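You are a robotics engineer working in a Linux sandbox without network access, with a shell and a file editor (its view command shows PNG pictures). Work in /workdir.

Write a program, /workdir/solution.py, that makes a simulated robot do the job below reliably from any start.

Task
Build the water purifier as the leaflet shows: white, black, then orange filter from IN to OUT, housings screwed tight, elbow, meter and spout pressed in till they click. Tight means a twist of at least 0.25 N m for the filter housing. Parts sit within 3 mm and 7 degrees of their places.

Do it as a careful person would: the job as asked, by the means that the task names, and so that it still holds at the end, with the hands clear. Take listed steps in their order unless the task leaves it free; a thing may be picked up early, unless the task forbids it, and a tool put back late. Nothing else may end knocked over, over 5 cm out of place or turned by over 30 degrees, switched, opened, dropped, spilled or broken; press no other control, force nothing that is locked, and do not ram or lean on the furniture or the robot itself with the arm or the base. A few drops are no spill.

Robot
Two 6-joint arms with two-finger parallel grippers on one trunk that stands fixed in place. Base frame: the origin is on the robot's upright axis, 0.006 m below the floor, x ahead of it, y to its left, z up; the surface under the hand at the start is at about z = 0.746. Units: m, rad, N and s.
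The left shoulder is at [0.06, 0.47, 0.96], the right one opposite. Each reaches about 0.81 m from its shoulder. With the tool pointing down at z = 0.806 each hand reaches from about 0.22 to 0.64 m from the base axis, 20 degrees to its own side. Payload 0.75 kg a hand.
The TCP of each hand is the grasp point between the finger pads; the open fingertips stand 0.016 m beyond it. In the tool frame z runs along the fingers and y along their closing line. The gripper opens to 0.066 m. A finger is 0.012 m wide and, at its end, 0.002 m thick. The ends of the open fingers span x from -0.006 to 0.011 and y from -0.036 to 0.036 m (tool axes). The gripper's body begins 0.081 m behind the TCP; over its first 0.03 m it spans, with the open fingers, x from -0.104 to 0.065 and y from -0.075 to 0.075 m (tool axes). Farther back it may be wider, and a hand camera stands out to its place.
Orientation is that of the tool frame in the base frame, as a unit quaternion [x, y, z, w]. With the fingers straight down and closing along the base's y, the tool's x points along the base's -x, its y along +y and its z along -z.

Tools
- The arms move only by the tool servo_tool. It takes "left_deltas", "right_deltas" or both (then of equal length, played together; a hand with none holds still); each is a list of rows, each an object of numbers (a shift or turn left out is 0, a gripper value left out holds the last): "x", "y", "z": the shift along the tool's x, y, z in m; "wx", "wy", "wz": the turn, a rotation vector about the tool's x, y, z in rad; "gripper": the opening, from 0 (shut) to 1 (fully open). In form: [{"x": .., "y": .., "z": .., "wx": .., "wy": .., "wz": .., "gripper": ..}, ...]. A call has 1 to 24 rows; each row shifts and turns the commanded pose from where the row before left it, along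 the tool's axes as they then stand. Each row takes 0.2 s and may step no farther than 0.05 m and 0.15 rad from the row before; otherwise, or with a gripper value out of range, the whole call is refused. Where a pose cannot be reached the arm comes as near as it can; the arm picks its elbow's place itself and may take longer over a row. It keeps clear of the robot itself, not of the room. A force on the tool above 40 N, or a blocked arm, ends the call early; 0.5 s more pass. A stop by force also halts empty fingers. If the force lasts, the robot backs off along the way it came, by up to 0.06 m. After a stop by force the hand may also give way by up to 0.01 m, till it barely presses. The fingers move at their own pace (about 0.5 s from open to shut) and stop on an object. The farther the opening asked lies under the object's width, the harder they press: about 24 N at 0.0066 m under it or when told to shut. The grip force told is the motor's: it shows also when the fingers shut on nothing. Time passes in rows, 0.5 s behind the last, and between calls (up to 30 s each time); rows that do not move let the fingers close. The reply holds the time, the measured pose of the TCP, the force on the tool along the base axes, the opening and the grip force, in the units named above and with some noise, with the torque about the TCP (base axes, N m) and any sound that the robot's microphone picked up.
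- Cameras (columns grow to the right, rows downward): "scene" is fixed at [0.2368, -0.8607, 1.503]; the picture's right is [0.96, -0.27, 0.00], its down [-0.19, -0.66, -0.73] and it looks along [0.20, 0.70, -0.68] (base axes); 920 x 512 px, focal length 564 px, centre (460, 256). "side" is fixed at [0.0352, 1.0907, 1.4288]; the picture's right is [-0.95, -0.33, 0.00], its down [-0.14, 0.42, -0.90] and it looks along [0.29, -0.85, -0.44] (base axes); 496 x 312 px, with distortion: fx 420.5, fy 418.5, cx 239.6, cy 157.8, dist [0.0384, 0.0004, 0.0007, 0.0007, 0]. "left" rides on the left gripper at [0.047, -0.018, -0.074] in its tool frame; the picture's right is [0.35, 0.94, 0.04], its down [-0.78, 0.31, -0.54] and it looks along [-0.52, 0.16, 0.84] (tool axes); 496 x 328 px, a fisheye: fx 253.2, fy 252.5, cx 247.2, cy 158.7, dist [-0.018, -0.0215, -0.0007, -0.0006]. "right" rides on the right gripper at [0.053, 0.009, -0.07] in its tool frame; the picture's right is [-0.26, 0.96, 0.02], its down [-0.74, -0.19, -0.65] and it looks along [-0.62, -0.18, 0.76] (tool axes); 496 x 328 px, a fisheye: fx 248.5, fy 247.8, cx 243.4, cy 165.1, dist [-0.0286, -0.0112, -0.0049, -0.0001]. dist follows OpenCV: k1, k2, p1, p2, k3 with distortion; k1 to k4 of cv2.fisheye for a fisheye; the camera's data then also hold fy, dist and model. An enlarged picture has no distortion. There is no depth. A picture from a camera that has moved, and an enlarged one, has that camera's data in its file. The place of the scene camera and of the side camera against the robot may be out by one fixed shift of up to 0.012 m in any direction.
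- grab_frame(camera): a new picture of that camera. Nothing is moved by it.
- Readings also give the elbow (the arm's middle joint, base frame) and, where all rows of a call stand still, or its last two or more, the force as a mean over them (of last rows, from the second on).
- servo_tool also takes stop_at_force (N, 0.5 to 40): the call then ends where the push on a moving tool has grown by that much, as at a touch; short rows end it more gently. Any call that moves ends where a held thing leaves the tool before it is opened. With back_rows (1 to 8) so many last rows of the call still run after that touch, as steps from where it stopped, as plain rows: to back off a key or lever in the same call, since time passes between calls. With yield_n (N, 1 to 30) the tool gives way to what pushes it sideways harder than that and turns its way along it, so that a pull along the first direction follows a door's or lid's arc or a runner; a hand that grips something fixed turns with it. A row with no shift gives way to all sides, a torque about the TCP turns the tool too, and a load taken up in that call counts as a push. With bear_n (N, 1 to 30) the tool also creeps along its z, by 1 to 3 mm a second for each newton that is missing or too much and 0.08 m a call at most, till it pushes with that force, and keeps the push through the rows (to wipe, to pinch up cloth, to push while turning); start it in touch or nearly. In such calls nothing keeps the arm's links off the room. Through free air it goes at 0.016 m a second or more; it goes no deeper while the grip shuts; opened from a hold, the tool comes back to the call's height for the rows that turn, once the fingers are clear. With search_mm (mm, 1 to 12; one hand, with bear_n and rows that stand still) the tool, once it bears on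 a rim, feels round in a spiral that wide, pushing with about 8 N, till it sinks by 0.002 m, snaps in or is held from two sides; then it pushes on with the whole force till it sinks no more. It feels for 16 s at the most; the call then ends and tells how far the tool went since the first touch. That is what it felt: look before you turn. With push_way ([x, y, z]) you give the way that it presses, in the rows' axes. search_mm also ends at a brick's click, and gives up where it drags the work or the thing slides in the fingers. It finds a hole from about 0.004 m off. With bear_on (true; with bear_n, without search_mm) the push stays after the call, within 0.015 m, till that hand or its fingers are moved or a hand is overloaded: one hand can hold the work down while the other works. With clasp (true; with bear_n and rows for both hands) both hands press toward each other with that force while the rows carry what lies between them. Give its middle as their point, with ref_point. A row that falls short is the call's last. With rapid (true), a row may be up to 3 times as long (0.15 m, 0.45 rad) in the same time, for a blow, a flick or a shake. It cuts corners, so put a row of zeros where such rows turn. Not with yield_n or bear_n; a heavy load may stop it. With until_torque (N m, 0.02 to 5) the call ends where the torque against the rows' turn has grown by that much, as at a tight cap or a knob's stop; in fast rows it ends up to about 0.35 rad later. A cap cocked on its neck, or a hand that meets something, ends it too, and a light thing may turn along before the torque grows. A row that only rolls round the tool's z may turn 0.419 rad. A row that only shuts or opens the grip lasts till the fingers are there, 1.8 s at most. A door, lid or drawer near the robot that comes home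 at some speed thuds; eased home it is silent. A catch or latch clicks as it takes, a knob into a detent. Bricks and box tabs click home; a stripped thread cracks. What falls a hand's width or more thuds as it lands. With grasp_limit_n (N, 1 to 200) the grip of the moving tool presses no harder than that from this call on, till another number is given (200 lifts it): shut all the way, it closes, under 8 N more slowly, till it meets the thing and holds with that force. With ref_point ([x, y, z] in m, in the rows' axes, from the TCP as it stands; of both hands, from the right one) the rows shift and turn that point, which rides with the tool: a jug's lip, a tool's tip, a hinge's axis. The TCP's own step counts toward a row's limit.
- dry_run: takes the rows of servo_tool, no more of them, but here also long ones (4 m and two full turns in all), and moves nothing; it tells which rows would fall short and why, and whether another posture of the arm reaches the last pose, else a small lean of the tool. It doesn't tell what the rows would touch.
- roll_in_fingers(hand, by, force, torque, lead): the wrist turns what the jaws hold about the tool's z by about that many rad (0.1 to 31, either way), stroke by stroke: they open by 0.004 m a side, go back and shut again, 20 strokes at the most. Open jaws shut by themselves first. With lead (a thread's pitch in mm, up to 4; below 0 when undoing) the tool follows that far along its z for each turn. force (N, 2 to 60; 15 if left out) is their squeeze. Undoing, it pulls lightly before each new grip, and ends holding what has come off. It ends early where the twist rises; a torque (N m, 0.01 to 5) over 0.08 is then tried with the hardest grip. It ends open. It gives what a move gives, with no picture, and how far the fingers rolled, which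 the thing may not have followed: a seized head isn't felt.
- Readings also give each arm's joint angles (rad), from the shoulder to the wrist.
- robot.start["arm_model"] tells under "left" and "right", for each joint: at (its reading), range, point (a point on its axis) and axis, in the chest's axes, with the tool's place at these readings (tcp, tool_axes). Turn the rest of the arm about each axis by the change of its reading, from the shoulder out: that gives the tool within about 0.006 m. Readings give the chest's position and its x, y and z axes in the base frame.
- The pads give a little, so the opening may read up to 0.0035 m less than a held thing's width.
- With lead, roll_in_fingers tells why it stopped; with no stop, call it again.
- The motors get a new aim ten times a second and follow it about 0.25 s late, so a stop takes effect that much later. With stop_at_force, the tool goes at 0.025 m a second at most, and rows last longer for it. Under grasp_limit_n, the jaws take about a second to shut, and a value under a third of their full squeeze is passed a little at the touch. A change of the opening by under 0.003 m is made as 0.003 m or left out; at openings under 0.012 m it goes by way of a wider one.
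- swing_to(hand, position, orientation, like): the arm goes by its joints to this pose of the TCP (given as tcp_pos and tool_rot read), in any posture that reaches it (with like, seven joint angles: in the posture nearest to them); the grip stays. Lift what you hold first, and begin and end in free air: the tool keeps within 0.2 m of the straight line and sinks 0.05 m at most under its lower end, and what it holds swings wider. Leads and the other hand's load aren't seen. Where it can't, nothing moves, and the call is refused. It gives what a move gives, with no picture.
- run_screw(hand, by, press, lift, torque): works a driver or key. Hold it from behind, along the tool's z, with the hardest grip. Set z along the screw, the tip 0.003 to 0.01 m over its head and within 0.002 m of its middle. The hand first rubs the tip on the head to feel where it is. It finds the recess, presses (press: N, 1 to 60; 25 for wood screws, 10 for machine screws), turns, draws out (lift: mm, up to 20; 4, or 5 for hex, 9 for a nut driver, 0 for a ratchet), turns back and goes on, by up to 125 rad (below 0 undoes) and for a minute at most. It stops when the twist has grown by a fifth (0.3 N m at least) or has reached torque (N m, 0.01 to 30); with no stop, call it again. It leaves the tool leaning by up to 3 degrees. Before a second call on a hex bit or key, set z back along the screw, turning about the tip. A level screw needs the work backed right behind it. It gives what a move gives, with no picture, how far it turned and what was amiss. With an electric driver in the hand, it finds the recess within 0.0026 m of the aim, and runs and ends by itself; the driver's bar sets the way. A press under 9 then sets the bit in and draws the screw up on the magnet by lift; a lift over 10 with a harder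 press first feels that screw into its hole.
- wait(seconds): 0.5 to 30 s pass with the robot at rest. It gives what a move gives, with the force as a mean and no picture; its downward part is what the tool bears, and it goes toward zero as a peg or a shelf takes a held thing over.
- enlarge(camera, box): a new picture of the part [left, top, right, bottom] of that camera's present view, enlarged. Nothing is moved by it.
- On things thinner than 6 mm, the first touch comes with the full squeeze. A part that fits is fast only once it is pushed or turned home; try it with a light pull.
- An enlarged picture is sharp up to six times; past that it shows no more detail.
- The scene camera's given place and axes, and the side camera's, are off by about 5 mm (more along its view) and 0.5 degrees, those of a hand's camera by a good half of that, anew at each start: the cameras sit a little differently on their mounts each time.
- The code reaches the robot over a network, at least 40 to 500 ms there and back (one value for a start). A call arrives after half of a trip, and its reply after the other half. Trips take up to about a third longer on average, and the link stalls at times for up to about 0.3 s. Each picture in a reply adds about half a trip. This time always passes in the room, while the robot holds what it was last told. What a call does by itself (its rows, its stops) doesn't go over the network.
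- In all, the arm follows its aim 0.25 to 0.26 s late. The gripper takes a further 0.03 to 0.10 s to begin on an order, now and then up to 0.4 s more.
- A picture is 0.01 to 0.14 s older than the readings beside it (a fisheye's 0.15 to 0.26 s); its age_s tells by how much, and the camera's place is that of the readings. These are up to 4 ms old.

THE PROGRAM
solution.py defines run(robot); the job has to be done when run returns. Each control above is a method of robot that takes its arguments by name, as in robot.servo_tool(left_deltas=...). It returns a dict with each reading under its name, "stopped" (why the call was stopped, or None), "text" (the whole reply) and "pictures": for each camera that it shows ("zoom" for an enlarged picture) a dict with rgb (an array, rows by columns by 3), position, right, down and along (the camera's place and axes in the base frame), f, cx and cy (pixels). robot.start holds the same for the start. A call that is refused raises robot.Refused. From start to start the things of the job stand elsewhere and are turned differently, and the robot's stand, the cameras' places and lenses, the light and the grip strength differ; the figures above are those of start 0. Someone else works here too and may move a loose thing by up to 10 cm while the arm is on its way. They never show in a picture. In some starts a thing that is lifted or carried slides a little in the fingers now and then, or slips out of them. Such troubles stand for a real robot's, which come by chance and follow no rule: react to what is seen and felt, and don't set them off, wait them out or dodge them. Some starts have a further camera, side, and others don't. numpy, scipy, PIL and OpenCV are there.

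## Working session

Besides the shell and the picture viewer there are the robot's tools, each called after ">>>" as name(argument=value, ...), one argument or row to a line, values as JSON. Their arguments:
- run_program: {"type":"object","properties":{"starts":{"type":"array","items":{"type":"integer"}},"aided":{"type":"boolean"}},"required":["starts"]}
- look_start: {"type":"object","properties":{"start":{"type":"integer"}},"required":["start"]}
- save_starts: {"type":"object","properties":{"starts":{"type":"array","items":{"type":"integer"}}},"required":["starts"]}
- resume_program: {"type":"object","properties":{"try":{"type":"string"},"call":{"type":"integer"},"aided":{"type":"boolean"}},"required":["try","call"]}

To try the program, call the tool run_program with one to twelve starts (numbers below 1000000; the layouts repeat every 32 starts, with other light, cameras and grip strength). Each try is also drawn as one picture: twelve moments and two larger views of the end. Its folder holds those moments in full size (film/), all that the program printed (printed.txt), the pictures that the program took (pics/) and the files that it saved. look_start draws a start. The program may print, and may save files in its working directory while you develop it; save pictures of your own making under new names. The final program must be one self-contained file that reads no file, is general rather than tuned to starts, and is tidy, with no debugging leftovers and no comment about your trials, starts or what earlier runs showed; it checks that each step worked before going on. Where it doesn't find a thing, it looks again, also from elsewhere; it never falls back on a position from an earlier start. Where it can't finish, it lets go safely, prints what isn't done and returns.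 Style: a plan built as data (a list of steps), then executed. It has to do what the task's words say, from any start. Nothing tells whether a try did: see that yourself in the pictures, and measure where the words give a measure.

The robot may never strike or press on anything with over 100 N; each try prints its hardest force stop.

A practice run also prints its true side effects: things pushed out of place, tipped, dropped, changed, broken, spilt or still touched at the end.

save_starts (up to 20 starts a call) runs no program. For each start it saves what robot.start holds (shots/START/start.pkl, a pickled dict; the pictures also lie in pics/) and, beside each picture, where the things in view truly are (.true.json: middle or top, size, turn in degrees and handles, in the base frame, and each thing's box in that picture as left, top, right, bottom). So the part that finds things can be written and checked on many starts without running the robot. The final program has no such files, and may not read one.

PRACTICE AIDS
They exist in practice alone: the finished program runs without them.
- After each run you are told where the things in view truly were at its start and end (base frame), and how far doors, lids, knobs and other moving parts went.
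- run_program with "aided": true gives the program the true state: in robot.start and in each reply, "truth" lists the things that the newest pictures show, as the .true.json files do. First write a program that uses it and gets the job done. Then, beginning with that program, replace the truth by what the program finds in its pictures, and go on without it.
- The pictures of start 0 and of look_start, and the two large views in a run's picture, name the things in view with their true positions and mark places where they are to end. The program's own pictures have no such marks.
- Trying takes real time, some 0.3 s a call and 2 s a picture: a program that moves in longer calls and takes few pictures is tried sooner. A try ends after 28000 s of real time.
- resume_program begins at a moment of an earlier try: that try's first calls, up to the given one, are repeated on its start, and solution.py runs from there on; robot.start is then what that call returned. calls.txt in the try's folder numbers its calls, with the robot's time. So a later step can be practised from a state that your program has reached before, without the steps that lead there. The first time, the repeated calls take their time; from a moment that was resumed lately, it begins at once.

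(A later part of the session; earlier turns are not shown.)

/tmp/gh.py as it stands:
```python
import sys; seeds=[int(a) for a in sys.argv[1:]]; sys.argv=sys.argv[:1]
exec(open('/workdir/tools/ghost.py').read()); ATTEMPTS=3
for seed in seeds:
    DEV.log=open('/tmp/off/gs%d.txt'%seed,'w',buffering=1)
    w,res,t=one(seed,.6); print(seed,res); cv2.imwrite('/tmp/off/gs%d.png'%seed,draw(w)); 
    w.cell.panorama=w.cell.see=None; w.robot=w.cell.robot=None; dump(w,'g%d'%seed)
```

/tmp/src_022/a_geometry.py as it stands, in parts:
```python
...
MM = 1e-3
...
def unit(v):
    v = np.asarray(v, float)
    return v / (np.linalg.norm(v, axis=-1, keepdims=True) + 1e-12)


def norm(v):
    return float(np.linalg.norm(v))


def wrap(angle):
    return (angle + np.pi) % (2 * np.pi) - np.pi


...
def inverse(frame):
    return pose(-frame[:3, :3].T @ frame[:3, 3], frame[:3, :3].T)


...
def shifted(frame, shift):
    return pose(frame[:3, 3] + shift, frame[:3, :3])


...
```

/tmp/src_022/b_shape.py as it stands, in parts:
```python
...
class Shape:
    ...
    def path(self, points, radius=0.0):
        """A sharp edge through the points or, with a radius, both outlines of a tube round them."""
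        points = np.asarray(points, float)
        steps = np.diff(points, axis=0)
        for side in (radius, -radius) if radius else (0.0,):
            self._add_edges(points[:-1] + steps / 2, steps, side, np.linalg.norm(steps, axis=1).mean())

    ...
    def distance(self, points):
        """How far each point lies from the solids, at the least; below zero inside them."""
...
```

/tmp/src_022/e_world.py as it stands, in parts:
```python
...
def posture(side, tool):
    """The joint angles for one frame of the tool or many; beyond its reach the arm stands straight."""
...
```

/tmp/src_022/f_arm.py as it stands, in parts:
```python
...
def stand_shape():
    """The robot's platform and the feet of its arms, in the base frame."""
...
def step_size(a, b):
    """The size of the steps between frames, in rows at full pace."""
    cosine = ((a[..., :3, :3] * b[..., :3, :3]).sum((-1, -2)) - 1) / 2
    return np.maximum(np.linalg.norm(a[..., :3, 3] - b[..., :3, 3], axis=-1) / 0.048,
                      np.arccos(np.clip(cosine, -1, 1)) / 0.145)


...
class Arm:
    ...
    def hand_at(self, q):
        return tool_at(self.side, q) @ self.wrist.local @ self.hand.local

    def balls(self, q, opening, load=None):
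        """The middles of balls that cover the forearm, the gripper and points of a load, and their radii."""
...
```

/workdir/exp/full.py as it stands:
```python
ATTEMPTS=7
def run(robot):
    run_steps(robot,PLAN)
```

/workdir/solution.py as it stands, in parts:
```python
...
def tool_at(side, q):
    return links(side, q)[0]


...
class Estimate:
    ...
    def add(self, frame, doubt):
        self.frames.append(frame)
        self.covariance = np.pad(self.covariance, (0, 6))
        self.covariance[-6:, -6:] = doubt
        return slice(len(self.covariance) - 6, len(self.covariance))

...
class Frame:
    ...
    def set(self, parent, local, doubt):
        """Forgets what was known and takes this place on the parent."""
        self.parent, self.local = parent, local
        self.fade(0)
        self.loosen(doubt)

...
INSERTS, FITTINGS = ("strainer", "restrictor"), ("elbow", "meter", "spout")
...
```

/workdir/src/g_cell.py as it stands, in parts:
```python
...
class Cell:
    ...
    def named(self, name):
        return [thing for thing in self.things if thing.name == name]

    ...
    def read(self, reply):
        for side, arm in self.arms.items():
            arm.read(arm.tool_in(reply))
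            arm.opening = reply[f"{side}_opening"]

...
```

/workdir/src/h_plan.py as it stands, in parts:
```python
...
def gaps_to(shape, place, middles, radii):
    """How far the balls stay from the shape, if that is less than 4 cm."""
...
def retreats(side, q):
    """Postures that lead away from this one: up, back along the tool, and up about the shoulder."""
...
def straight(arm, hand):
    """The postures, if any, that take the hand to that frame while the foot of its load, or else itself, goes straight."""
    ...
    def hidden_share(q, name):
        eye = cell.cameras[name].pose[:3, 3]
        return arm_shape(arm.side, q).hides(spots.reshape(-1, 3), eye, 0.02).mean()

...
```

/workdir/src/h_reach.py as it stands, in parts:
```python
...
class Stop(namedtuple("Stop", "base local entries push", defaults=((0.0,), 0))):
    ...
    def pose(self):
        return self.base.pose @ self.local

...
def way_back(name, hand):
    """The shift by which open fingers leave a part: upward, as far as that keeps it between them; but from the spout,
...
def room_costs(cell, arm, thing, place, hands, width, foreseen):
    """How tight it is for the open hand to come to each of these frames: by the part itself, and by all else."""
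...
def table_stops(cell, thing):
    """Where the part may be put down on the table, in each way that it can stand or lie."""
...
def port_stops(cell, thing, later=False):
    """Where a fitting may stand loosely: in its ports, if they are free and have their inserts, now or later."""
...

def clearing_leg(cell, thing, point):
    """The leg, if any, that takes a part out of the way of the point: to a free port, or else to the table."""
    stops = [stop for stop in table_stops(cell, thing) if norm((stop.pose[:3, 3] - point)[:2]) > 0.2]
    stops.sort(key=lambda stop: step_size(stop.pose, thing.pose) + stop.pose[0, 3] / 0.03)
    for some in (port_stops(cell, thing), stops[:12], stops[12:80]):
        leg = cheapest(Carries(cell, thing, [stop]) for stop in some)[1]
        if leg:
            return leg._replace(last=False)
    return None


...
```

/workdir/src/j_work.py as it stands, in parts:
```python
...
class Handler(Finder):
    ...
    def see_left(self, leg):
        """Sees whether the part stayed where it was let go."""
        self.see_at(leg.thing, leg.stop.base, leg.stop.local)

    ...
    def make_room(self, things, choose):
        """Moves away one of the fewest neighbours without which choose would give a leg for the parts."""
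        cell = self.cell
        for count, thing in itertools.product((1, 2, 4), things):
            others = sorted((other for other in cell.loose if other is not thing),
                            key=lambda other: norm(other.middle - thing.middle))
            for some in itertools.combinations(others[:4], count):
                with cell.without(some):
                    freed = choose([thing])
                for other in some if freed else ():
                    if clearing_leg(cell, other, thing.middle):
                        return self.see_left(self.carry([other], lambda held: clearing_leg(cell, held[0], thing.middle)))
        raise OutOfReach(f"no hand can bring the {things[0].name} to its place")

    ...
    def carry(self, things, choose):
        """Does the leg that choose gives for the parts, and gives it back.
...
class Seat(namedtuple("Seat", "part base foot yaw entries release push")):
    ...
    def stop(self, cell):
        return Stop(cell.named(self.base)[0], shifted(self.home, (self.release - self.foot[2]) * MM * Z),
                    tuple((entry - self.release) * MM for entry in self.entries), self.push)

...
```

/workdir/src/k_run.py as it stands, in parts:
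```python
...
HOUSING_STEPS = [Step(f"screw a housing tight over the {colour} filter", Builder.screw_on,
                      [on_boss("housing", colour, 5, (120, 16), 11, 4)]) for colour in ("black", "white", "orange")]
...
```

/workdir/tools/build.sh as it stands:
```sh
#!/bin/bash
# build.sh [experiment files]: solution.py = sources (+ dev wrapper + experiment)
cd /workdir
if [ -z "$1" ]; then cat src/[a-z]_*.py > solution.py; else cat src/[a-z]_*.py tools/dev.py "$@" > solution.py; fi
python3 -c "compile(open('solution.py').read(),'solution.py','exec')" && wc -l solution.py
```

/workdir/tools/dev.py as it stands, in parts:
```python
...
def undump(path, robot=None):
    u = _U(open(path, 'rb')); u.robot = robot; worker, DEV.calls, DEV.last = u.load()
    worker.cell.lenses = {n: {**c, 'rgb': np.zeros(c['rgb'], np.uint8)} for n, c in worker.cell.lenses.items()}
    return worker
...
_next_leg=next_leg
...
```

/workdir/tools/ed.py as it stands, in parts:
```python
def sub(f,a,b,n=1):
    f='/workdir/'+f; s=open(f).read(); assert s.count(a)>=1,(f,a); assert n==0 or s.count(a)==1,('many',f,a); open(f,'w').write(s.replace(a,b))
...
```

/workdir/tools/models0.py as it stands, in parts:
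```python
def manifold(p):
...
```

```bash
cd /workdir && python3 - <<'E'
exec(open('tools/ed.py').read())
sub('src/h_reach.py','''def clearing_leg(cell, thing, point):
    """The leg, if any, that takes a part out of the way of the point: to a free port, or else to the table."""
    stops = [stop for stop in table_stops(cell, thing) if norm((stop.pose[:3, 3] - point)[:2]) > 0.2]
    stops.sort(key=lambda stop: step_size(stop.pose, thing.pose) + stop.pose[0, 3] / 0.03)
    for some in (port_stops(cell, thing), stops[:12], stops[12:80]):
''','''def clearing_leg(cell, thing, wanted):
    """The leg, if any, that takes a part out of the way of the wanted one: to a spare port, or else to the table."""
    stops = [stop for stop in table_stops(cell, thing) if norm((stop.pose[:3, 3] - wanted.middle)[:2]) > 0.2]
    stops.sort(key=lambda stop: step_size(stop.pose, thing.pose) + stop.pose[0, 3] / 0.03)
    for some in (port_stops(cell, thing) if wanted.name != "meter" else [], stops[:12], stops[12:80]):
''')
sub('src/j_work.py','''                    if clearing_leg(cell, other, thing.middle):
                        return self.see_left(self.carry([other], lambda held: clearing_leg(cell, held[0], thing.middle)))
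''','''                    if clearing_leg(cell, other, thing):
                        return self.see_left(self.carry([other], lambda held: clearing_leg(cell, held[0], thing)))
''')
E
cat > /tmp/gh4.py <<'E'
import sys; sys.argv=sys.argv[:1]
exec(open('/workdir/tools/ghost.py').read())
w=undump('state/g50.pkl'); c=w.cell; w.robot=None
t=[t for t in c.named('housing') if not t.fitted][0]; print(t.parent is c.table)
for a in c.arms.values(): a.shunned=[]
leg=_next_leg(c,[t],HOUSING_STEPS[2].arguments[0].stop(c))[1]; arm=leg.arm; h=t.pose@leg.hold.frame
goal=arm.posture(shifted(h,way_back('housing',h))); print(goal,h[:3,2])
def who(q):
    m,r=arm.balls(q,.066); d={o.name:gaps_to(o.shape,o.pose,m,r).min() for o in c.known}; d['stand']=gaps_to(stand_shape(),pose(),m,r).min(); k=min(d,key=d.get); return '%s%.0f'%(k[:3],d[k]/MM)
for q in retreats('left',goal): print(np.round(q,2).tolist(),[who(x[None]) for x in np.linspace(goal,q,6)])
E
python3 /tmp/gh4.py;  python3 /tmp/gh.py 105
```

```text
False
[-0.1  0.3  2.2 -0.8  1.2 -1.4] [-0.3 -0.7 -0.7]
[-0.06, 0.27, 2.22, -0.83, 1.22, -1.38] ['spo-1', 'spo-1', 'spo-1', 'spo-1', 'spo-1', 'spo-1']
[-0.06, 0.16, 2.19, -0.8, 1.31, -1.48] ['spo-1', 'spo-2', 'spo-3', 'spo-1', 'spo5', 'spo13']
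[-0.06, 0.05, 2.13, -0.77, 1.43, -1.61] ['spo-1', 'spo-2', 'spo8', 'spo25', 'man40', 'man40']
[-0.06, -0.05, 2.02, -0.76, 1.58, -1.75] ['spo-1', 'spo1', 'spo29', 'man40', 'man40', 'man40']
[-0.06, -0.12, 1.85, -0.78, 1.75, -1.91] ['spo-1', 'spo12', 'man40', 'man40', 'man40', 'man40']
[0.02, 0.19, 2.14, -0.75, 1.37, -1.45] ['spo-1', 'spo-1', 'spo-2', 'spo5', 'spo14', 'spo24']
[0.08, 0.07, 2.0, -0.7, 1.59, -1.59] ['spo-1', 'spo-2', 'spo20', 'man40', 'man40', 'man40']
[0.17, 0.03, 1.69, -0.7, 1.92, -1.76] ['spo-1', 'spo14', 'man40', 'man40', 'man40', 'man40']
[-0.06, 0.02, 2.22, -0.83, 1.22, -1.38] ['spo-1', 'spo-3', 'spo-1', 'spo13', 'spo27', 'man40']
[-0.06, -0.2, 2.13, -0.77, 1.43, -1.61] ['spo-1', 'spo3', 'spo34', 'man40', 'man40', 'man40']
[-0.06, -0.37, 1.85, -0.78, 1.75, -1.91] ['spo-1', 'spo26', 'man40', 'man40', 'man40', 'man40']
[0.08, -0.18, 2.0, -0.7, 1.59, -1.59] ['spo-1', 'spo9', 'man40', 'man40', 'man40', 'man40']
105 ok
```

```bash
cd /workdir && tools/build.sh && awk 'length>120{print FILENAME":"FNR": "$0}' src/[a-z]_*.py; python3 - <<'E'
import ast,re,collections
src=open('solution.py').read(); tree=ast.parse(src)
words=collections.Counter(re.findall(r'[A-Za-z_]\w*',src))
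names=set()
for n in ast.walk(tree):
    if isinstance(n,(ast.FunctionDef,ast.ClassDef)): names.add(n.name)
    if isinstance(n,ast.Name) and isinstance(n.ctx,ast.Store): names.add(n.id)
    if isinstance(n,ast.Attribute) and isinstance(n.ctx,ast.Store): names.add(n.attr)
    if isinstance(n,ast.alias): names.add(n.asname or n.name)
loads=collections.Counter([n.id for n in ast.walk(tree) if isinstance(n,ast.Name) and isinstance(n.ctx,ast.Load)]+[n.attr for n in ast.walk(tree) if isinstance(n,ast.Attribute) and isinstance(n.ctx,ast.Load)])
print([n for n in names if not loads[n] and not n.startswith('_')])
for f in ast.walk(tree):
    if isinstance(f,ast.FunctionDef):
        st={n.id for n in ast.walk(f) if isinstance(n,ast.Name) and isinstance(n.ctx,ast.Store)}|{a.arg for a in f.args.args}
        ld={n.id for n in ast.walk(f) if isinstance(n,ast.Name) and isinstance(n.ctx,ast.Load)}
        u=st-ld-{'self','_'}
        if u: print(f.name,u)
E
sed -n 1,40p src/a_geometry.py; ls src
```

```text
2609 solution.py
src/b_shape.py:122:         return unit(np.stack([self.distance(spots + way) - self.distance(spots - way) for way in 1.5 * MM * np.eye(3)], 1))
src/h_plan.py:53:     """The postures, if any, that take the hand to that frame while the foot of its load, or else itself, goes straight."""
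src/h_plan.py:102:     costs = [0.01 * abs(q[0]) + sum(hidden_share(q, name) * (1 if name == "scene" else 0.4) for name in cell.fixed_cameras)
src/h_reach.py:149:     others = [inverse(cell.manifold.pose) @ other.pose for other in cell.known if other.name in FITTINGS and other is not thing]
src/h_reach.py:193:             swings = [arm.posture(stops[0].pose @ turned) - arm.posture(thing.pose @ turned) for arm in cell.arms.values()]
src/h_reach.py:199:         own, others = room_costs(self.cell, arm, self.thing, place, place @ self.azimuths[fine] @ hold.frame, hold.width,
src/i_move.py:173:         """Looks for a lost thing at the guess, a base and a pose on it, and in every way that it may have come to rest."""
['hand_at', 'wrap', 'run']
"""Builds the water purifier as its leaflet shows.

Known shapes are fitted to the edges in the pictures. One Kalman filter holds where the parts, the cameras and the
hands truly are, so that each grasp and each insertion is steered by what the hand's own camera sees.
"""
import contextlib
import functools
import itertools
from collections import namedtuple

import cv2
import numpy as np
from scipy.sparse.csgraph import dijkstra
from scipy.spatial import ConvexHull
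from scipy.spatial.transform import Rotation

cv2.setNumThreads(1)

MM = 1e-3
DEG = np.pi / 180
X, Y, Z = np.eye(3)
HANDS = ("left", "right")


class Trouble(Exception):
    """A step did not work; it may be tried again."""


class OutOfReach(Trouble):
    """No hand can do what is asked, as things stand."""


# ---------------------------------------------------------------------------------------------------- geometry

def unit(v):
    v = np.asarray(v, float)
    return v / (np.linalg.norm(v, axis=-1, keepdims=True) + 1e-12)


def norm(v):
a_geometry.py
b_shape.py
c_models.py
d_view.py
e_world.py
f_arm.py
g_cell.py
h_plan.py
h_reach.py
i_move.py
j_work.py
k_run.py
```

```bash
cd /workdir && grep -n -A4 "def hand_at\|^def wrap" src/*.py; grep -n "wrap(\|hand_at" tools/dev.py tools/ghost.py tools/off.py; sed -n 118,123p src/b_shape.py; cat src/f_arm.py | sed -n 48,174p
```

```text
src/a_geometry.py:44:def wrap(angle):
src/a_geometry.py-45-    return (angle + np.pi) % (2 * np.pi) - np.pi
src/a_geometry.py-46-
src/a_geometry.py-47-
src/a_geometry.py-48-def cross(a, b):
--
src/f_arm.py:159:    def hand_at(self, q):
src/f_arm.py-160-        return tool_at(self.side, q) @ self.wrist.local @ self.hand.local
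src/f_arm.py-161-
src/f_arm.py-162-    def balls(self, q, opening, load=None):
src/f_arm.py-163-        """The middles of balls that cover the forearm, the gripper and points of a load, and their radii."""

    def spot_normals(self):
        spots = self.spots[:, :3]
        return unit(np.stack([self.distance(spots + way) - self.distance(spots - way) for way in 1.5 * MM * np.eye(3)], 1))


@functools.cache
def stand_shape():
    """The robot's platform and the feet of its arms, in the base frame."""
    shape = Shape()
    shape.hull(list(itertools.product((-300, 190), (-620, 620), (700, 850))))
    for shoulder in SHOULDERS.values():
        shape.rod(shoulder / MM - 200 * Z, shoulder / MM + 40 * Z, 85)
    return shape


def step_size(a, b):
    """The size of the steps between frames, in rows at full pace."""
    cosine = ((a[..., :3, :3] * b[..., :3, :3]).sum((-1, -2)) - 1) / 2
    return np.maximum(np.linalg.norm(a[..., :3, 3] - b[..., :3, 3], axis=-1) / 0.048,
                      np.arccos(np.clip(cosine, -1, 1)) / 0.145)


class Drive:
    """Learns how far an arm's joints trail their aims, and aims so that they arrive."""

    def __init__(self, side, q):
        self.side = side
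        self.command = tool_at(side, q + sag(side, q))
        self.bias, self.friction, self.way = np.zeros(6), FRICTION.copy(), np.zeros(6)
        self.covariance = np.diag(np.square(np.r_[np.full(6, 3e-3), 0.25 * FRICTION, np.zeros(6)]))
        self.lose_command(q)

    def lose_command(self, q):
        """The commanded pose is known only roughly, as at the start or after a stop."""
        self.command, self.way = tool_at(self.side, q + sag(self.side, q)), np.zeros(6)
        self.doubt_command(spreads(6, 1))

    def doubt_command(self, doubt):
        to_origin = lever(-self.command[:3, 3])
        self.covariance[12:, 12:] += to_origin @ doubt @ to_origin.T

    def rows(self, q, path, push):
        """The rows that take the joints from q through the postures, with a downward push of the tool."""
        rows = []
        for before, goal in zip([q] + list(path), path):
            self.way = np.where(np.abs(goal - before) > 0.7e-3, np.sign(goal - before), self.way)
            aim = goal + sag(self.side, goal) + self.bias + self.friction * self.way
            target = tool_at(self.side, aim - joint_rates(self.side, goal)[2] * push / STIFFNESS)
            twist, count = twist_between(self.command, target), int(step_size(self.command, target)) + 1
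            for _ in range(count):
                local = both(self.command[:3, :3].T) @ twist / count
                rows.append(dict(zip(ROW_KEYS, local.round(6).tolist())))
                self.command = nudged(self.command, twist / count)
        return rows

    def learn(self, before, q):
        """Takes in where the joints came to rest after a move, unless something must have held the tool up."""
        travel = min(0.03 + np.abs(q - before).sum(), 1)
        self.covariance[:6, :6] += np.diag(np.square(1e-3 * np.array([1, 3, 2.5, 2, 2, 1.5]))) * travel
        rates = joint_rates(self.side, q)
        miss = twist_between(tool_at(self.side, q + sag(self.side, q) + self.bias + self.friction * self.way),
                             self.command)
        slopes = np.c_[rates, rates * self.way, -lever(self.command[:3, 3])]
        noise = JITTER + rates @ np.diag(np.square(self.friction * (1.12 - np.abs(self.way)))) @ rates.T
        spread = slopes @ self.covariance @ slopes.T + noise
        excess = np.abs(miss[:3]) - 4 * np.sqrt(np.diag(spread)[:3])
        if excess.max() > 0.01 or (miss[2] < 0 and excess[2] > 2.5 * MM):
            self.doubt_command(spreads(norm(miss[:3]) / MM, norm(miss[3:]) / DEG))
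            return False
        gain = np.linalg.solve(spread, slopes @ self.covariance).T
        step = gain @ miss
        self.covariance -= gain @ slopes @ self.covariance
        self.bias += step[:6]
        self.friction = np.clip(self.friction + step[6:12], 0.3 * FRICTION, 2.5 * FRICTION)
        self.command = nudged(self.command, step[12:], np.zeros(3))
        return True


class Arm:
    """One arm. Its postures are the true joint angles, as far as they are known. Its way out is the opening and the
    shift that free its fingers; it shuns the frames of the hand at which something went wrong."""

    def __init__(self, estimate, side, start):
        self.side, self.load, self.opening = side, None, FULL_OPENING
        self.way_out, self.shunned, self.tries_with_load = None, [], 0
        self.joints = Joints(estimate, side)
        self.wrist = Frame(estimate, self.joints, pose(), SLACK)
        self.hand = Frame(estimate, self.wrist, pose(), spreads(0.5, 0.2))
        tool = self.tool_in(start)
        self.joints.read = posture(side, tool)
        self.mount = inverse(tool) @ picture_pose(start["pictures"][side])
        self.camera = Frame(estimate, self.wrist, self.mount, spreads(3.5, 0.4))
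        self.drive = Drive(side, self.joints.read)
        lens = self.mount[:3, 3] - 0.009 * self.mount[:3, 2]
        self.body = np.vstack([BODY * MM, np.r_[lens, 0.016], np.r_[lens * (0.65, 1, 1.15), 0.012]])

    @property
    def q(self):
        return self.joints.angles

    def tool_in(self, reply):
        return pose(reply[f"{self.side}_tcp_pos"], Rotation.from_quat(reply[f"{self.side}_tool_rot"]).as_matrix())

    def read(self, tool):
        """Takes in a reading of the tool's pose; what was learnt of the arm's slack holds only nearby."""
        q = posture(self.side, tool)
        kept = np.exp(-np.abs(q - self.joints.read).sum() / 0.8)
        self.joints.read = q
        self.wrist.local = nudged(pose(), kept * twist_between(pose(), self.wrist.local))
        self.wrist.fade(kept)
        self.wrist.loosen((1 - kept ** 2) * SLACK)

    def posture(self, hand):
        return posture(self.side, hand @ inverse(self.wrist.local @ self.hand.local))

    def hand_at(self, q):
        return tool_at(self.side, q) @ self.wrist.local @ self.hand.local

    def balls(self, q, opening, load=None):
        """The middles of balls that cover the forearm, the gripper and points of a load, and their radii."""
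        tool, _, points = links(self.side, q)
        local = np.vstack([finger_balls(opening), self.body] + ([] if load is None else [np.c_[load, 0 * load[:, 0]]]))
        middles = local[:, :3] @ np.swapaxes(tool[..., :3, :3], -1, -2) + tool[..., None, :3, 3]
        shares = np.linspace(0.15, 1, 6)[:, None]
        forearm = points[..., None, 3, :] * (1 - shares) + points[..., None, 2, :] * shares
        return np.concatenate([middles, forearm], -2), np.r_[local[:, 3], np.full(len(shares), 0.036)]

    def screens(self, own_view):
        """The shapes with which the arm hides things, and their poses."""
        fingers = (fingers_shape(round(self.opening / MM)), self.hand.pose)
        return [fingers] if own_view else [fingers, (arm_shape(self.side, self.q), pose())]
```

```bash
cd /workdir && awk 'length>120 {print FILENAME":"FNR": "$0}' src/*.py; grep -n "def wrap" -A4 src/a_geometry.py; grep -n "def hand_at" -B2 -A8 src/f_arm.py; grep -n "wrap(\|hand_at" src/*.py exp/full.py tools/*.py | head -20; wc -l src/*.py; cat tools/build.sh
```

```text
src/b_shape.py:122:         return unit(np.stack([self.distance(spots + way) - self.distance(spots - way) for way in 1.5 * MM * np.eye(3)], 1))
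src/h_plan.py:53:     """The postures, if any, that take the hand to that frame while the foot of its load, or else itself, goes straight."""
src/h_plan.py:102:     costs = [0.01 * abs(q[0]) + sum(hidden_share(q, name) * (1 if name == "scene" else 0.4) for name in cell.fixed_cameras)
src/h_reach.py:149:     others = [inverse(cell.manifold.pose) @ other.pose for other in cell.known if other.name in FITTINGS and other is not thing]
src/h_reach.py:193:             swings = [arm.posture(stops[0].pose @ turned) - arm.posture(thing.pose @ turned) for arm in cell.arms.values()]
src/h_reach.py:199:         own, others = room_costs(self.cell, arm, self.thing, place, place @ self.azimuths[fine] @ hold.frame, hold.width,
src/i_move.py:173:         """Looks for a lost thing at the guess, a base and a pose on it, and in every way that it may have come to rest."""
44:def wrap(angle):
45-    return (angle + np.pi) % (2 * np.pi) - np.pi
46-
47-
48-def cross(a, b):
157-        return posture(self.side, hand @ inverse(self.wrist.local @ self.hand.local))
158-
159:    def hand_at(self, q):
160-        return tool_at(self.side, q) @ self.wrist.local @ self.hand.local
161-
162-    def balls(self, q, opening, load=None):
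163-        """The middles of balls that cover the forearm, the gripper and points of a load, and their radii."""
164-        tool, _, points = links(self.side, q)
165-        local = np.vstack([finger_balls(opening), self.body] + ([] if load is None else [np.c_[load, 0 * load[:, 0]]]))
166-        middles = local[:, :3] @ np.swapaxes(tool[..., :3, :3], -1, -2) + tool[..., None, :3, 3]
167-        shares = np.linspace(0.15, 1, 6)[:, None]
src/a_geometry.py:44:def wrap(angle):
src/f_arm.py:159:    def hand_at(self, q):
   131 src/a_geometry.py
   177 src/b_shape.py
   221 src/c_models.py
   251 src/d_view.py
   199 src/e_world.py
   174 src/f_arm.py
   357 src/g_cell.py
   126 src/h_plan.py
   308 src/h_reach.py
   192 src/i_move.py
   397 src/j_work.py
    76 src/k_run.py
  2609 total
#!/bin/bash
# build.sh [experiment files]: solution.py = sources (+ dev wrapper + experiment)
cd /workdir
if [ -z "$1" ]; then cat src/[a-z]_*.py > solution.py; else cat src/[a-z]_*.py tools/dev.py "$@" > solution.py; fi
python3 -c "compile(open('solution.py').read(),'solution.py','exec')" && wc -l solution.py
```

```bash
cd /workdir && sed -n 115,124p src/b_shape.py; echo ---; sed -n 50,58p src/h_plan.py; echo ---; sed -n 88,108p src/h_plan.py; echo ---; sed -n 142,155p src/h_reach.py; echo ---; sed -n 172,208p src/h_reach.py; echo ---; sed -n 170,176p src/i_move.py; sed -n 40,50p src/a_geometry.py; cat tools/ed.py
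```

```text
        return np.vstack([ring_of(centre, rod[6], unit(rod[3:6] - rod[:3]), 12 if rod[6] > 4 * MM else 4)
                          for rod in self.rods
                          for centre in np.linspace(rod[:3], rod[3:6], 2 + int(norm(rod[3:6] - rod[:3]) / 0.02))])

    def spot_normals(self):
        spots = self.spots[:, :3]
        return unit(np.stack([self.distance(spots + way) - self.distance(spots - way) for way in 1.5 * MM * np.eye(3)], 1))

---


def straight(arm, hand):
    """The postures, if any, that take the hand to that frame while the foot of its load, or else itself, goes straight."""
    guide = arm.load.local if arm.load else pose()
    start, end = arm.hand.pose @ guide, hand @ guide
    twist, shares = twist_between(start, end), np.linspace(0, 1, int(step_size(start, end) / 0.3) + 2)
    path = arm.posture(np.array([nudged(start, twist * share) for share in shares]) @ inverse(guide))
    return path[1:] if np.abs(np.diff(path, axis=0)).max() < 0.6 else None
---
            shortfalls[edge] = shortfall(*nodes[list(edge)])
            costs[edge] += 1.5 * shortfalls[edge] / MM


def parking(cell, arm):
    """A posture beside the table in which the arm hides little of it from the fixed cameras."""
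    spots = np.stack(np.meshgrid(np.linspace(0.25, 0.8, 12), np.linspace(-0.65, 0.55, 25), TABLE_HEIGHT), -1)

    def hidden_share(q, name):
        eye = cell.cameras[name].pose[:3, 3]
        return arm_shape(arm.side, q).hides(spots.reshape(-1, 3), eye, 0.02).mean()

    headings = spin(2, np.arange(60, 111, 10) * DEG * (1 if arm.side == "left" else -1))
    postures = posture(arm.side, frames(SHOULDERS[arm.side] + headings @ (0.25, 0, 0.14), headings @ turn(np.pi * Y)))
    costs = [0.01 * abs(q[0]) + sum(hidden_share(q, name) * (1 if name == "scene" else 0.4) for name in cell.fixed_cameras)
             for q in postures]
    return postures[np.argmin(costs)]


def viewpoints(cell, arm, point, count, across=None):
    """Postures, each as unlike the others as may be, from which the hand's camera faces the point.
---


def port_stops(cell, thing, later=False):
    """Where a fitting may stand loosely: in its ports, if they are free and have their inserts, now or later."""
    ports = [port for port in RELAY_PORTS.get(thing.name, ())
             if later or all(insert.fitted for insert in cell.named(PORT_INSERTS.get(port)))]
    feet = [np.array(PORTS[port]) * MM - LOOSE_DEPTH * Z for port in ports]
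    others = [inverse(cell.manifold.pose) @ other.pose for other in cell.known if other.name in FITTINGS and other is not thing]
    return [Stop(cell.manifold, pose(foot) @ spun, (LOOSE_DEPTH,)) for foot in feet for spun in AZIMUTHS[::3]
            if all(norm(other[:3, 3] - foot) > 0.01 for other in others)]


def ledge_stops(cell, thing):
    """Where a round part may stand for a moment on the manifold."""
---
        self.options = [(arm, hold) for arm in cell.arms.values() for hold in holds]
        self.azimuths = AZIMUTHS if thing.kind.round else AZIMUTHS[:1]
        self.costs = np.full((len(self.stops), len(self.options), len(self.azimuths)), np.inf, np.float32)
        self.checked = np.zeros(self.costs.shape[:2], bool)
        turned = self.azimuths @ np.array([hold.frame for hold in holds])[:, None]
        dislikes = np.array([hold.cost for hold in holds])[:, None] + np.zeros(turned.shape[:2])
        for i, stop in enumerate(self.stops):
            hands = stop.pose @ turned
            lows = hands[..., 2, 3] + (hands[..., 2, :3] @ (BODY[:, :3] * MM).T - BODY[:, 3] * MM).min(-1)
            for costs, arm in zip(np.split(self.costs[i], 2), cell.arms.values()):
                wrists = hands[..., :3, 3] - HAND_LENGTH * hands[..., :3, 2] - SHOULDERS[arm.side]
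                fine = (lows > cell.table.pose[2, 3]) & ((wrists ** 2).sum(-1) < 0.61 ** 2) & (hands[..., 2, 2] < 0.05)
                costs[fine] = (posture_costs(arm, thing.name, hands[fine], stop.entries[0] + HOVER)
                               + (dislikes[fine] + LEG_COST) / 2)
        self.held = (1 + HANDS.index(bearer.side)) * len(holds) - 1 if bearer else None
        if bearer:
            self.costs[0], self.checked[0] = np.inf, True
            self.costs[0, self.held, 0] = 0
        elif overhung(cell, thing):
            self.costs[0] = np.inf
        elif stops and stops[0].holds(thing) and not thing.kind.round:
            swings = [arm.posture(stops[0].pose @ turned) - arm.posture(thing.pose @ turned) for arm in cell.arms.values()]
            self.costs[0] += np.abs(np.vstack(swings)).max(-1) > np.pi
        self.least = self.costs.min(2)

    def check(self, i, k):
        (arm, hold), place, fine = self.options[k], self.stops[i].pose, np.isfinite(self.costs[i, k])
        own, others = room_costs(self.cell, arm, self.thing, place, place @ self.azimuths[fine] @ hold.frame, hold.width,
                                 () if self.early and i == 0 else self.foreseen)
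        self.costs[i, k, fine] += others if k == self.held else others + own
        self.least[i, k], self.checked[i, k] = self.costs[i, k].min(), True

    def chain(self):
        """The cost of the cheapest chain, and its carries, each as (from, option, to)."""
        totals, trail = np.where(np.arange(len(self.stops)) == 0, 0, np.inf), {}
        for count in range(4):
            taken = totals[:, None] + self.least
---
        return seen

    def locate(self, thing, guess=None):
        """Looks for a lost thing at the guess, a base and a pose on it, and in every way that it may have come to rest."""
        cell = self.cell
        for name, view, near in self.views(thing.last_seen):
            if guess:
def norm(v):
    return float(np.linalg.norm(v))


def wrap(angle):
    return (angle + np.pi) % (2 * np.pi) - np.pi


def cross(a, b):
    return a[..., [1, 2, 0]] * b[..., [2, 0, 1]] - a[..., [2, 0, 1]] * b[..., [1, 2, 0]]

def sub(f,a,b,n=1):
    f='/workdir/'+f; s=open(f).read(); assert s.count(a)>=1,(f,a); assert n==0 or s.count(a)==1,('many',f,a); open(f,'w').write(s.replace(a,b))
def between(f,a,b,new):
    f='/workdir/'+f; s=open(f).read(); i=s.index(a); j=s.index(b,i+1) if b else len(s); open(f,'w').write(s[:i]+new+s[j:])
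```

```bash
cd /workdir && cat > /tmp/e.py <<'EOF'
import sys; sys.path.insert(0,'/workdir/tools')
from ed import *
sub('src/a_geometry.py','''def wrap(angle):
    return (angle + np.pi) % (2 * np.pi) - np.pi


''','')
sub('src/f_arm.py','''    def hand_at(self, q):
        return tool_at(self.side, q) @ self.wrist.local @ self.hand.local

''','')
sub('src/b_shape.py','''        spots = self.spots[:, :3]
        return unit(np.stack([self.distance(spots + way) - self.distance(spots - way) for way in 1.5 * MM * np.eye(3)], 1))
''','''        spots, ways = self.spots[:, :3], 1.5 * MM * np.eye(3)
        return unit(np.stack([self.distance(spots + way) - self.distance(spots - way) for way in ways], 1))
''')
sub('src/h_plan.py','''"""The postures, if any, that take the hand to that frame while the foot of its load, or else itself, goes straight."""''','''"""The postures, if any, that take the hand to that frame while its load's foot, or else itself, goes straight."""''')
sub('src/h_plan.py','''    costs = [0.01 * abs(q[0]) + sum(hidden_share(q, name) * (1 if name == "scene" else 0.4) for name in cell.fixed_cameras)
             for q in postures]
''','''    weights = {name: 1 if name == "scene" else 0.4 for name in cell.fixed_cameras}
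    costs = [0.01 * abs(q[0]) + sum(weight * hidden_share(q, name) for name, weight in weights.items())
             for q in postures]
''')
sub('src/h_reach.py','''    others = [inverse(cell.manifold.pose) @ other.pose for other in cell.known if other.name in FITTINGS and other is not thing]
''','''    others = [inverse(cell.manifold.pose) @ other.pose
              for other in cell.known if other.name in FITTINGS and other is not thing]
''')
sub('src/h_reach.py','''            swings = [arm.posture(stops[0].pose @ turned) - arm.posture(thing.pose @ turned) for arm in cell.arms.values()]
''','''            swings = [arm.posture(stops[0].pose @ turned) - arm.posture(thing.pose @ turned)
                      for arm in cell.arms.values()]
''')
sub('src/h_reach.py','''        own, others = room_costs(self.cell, arm, self.thing, place, place @ self.azimuths[fine] @ hold.frame, hold.width,
                                 () if self.early and i == 0 else self.foreseen)
''','''        own, others = room_costs(self.cell, arm, self.thing, place, place @ self.azimuths[fine] @ hold.frame,
                                 hold.width, () if self.early and i == 0 else self.foreseen)
''')
sub('src/i_move.py','''"""Looks for a lost thing at the guess, a base and a pose on it, and in every way that it may have come to rest."""''','''"""Looks for a lost thing at the guess (a base and a pose on it) and in every way that it may rest."""''')
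EOF
python3 /tmp/e.py; awk 'length>120 {print FILENAME":"FNR": "$0}' src/*.py; grep -n "wrap(\|hand_at" -r src exp tools | head; tools/build.sh exp/full.py; python3 -m pyflakes solution.py 2>&1 | head
```

```text
exp/e1.py:19:                got=wrap(yaw_of(arm.hand.pose[:3,1])-yaw_of(H0[:3,1])-b*DEG)/DEG; total+=a-b; a=b
2762 solution.py
python3.13: No module named pyflakes
```

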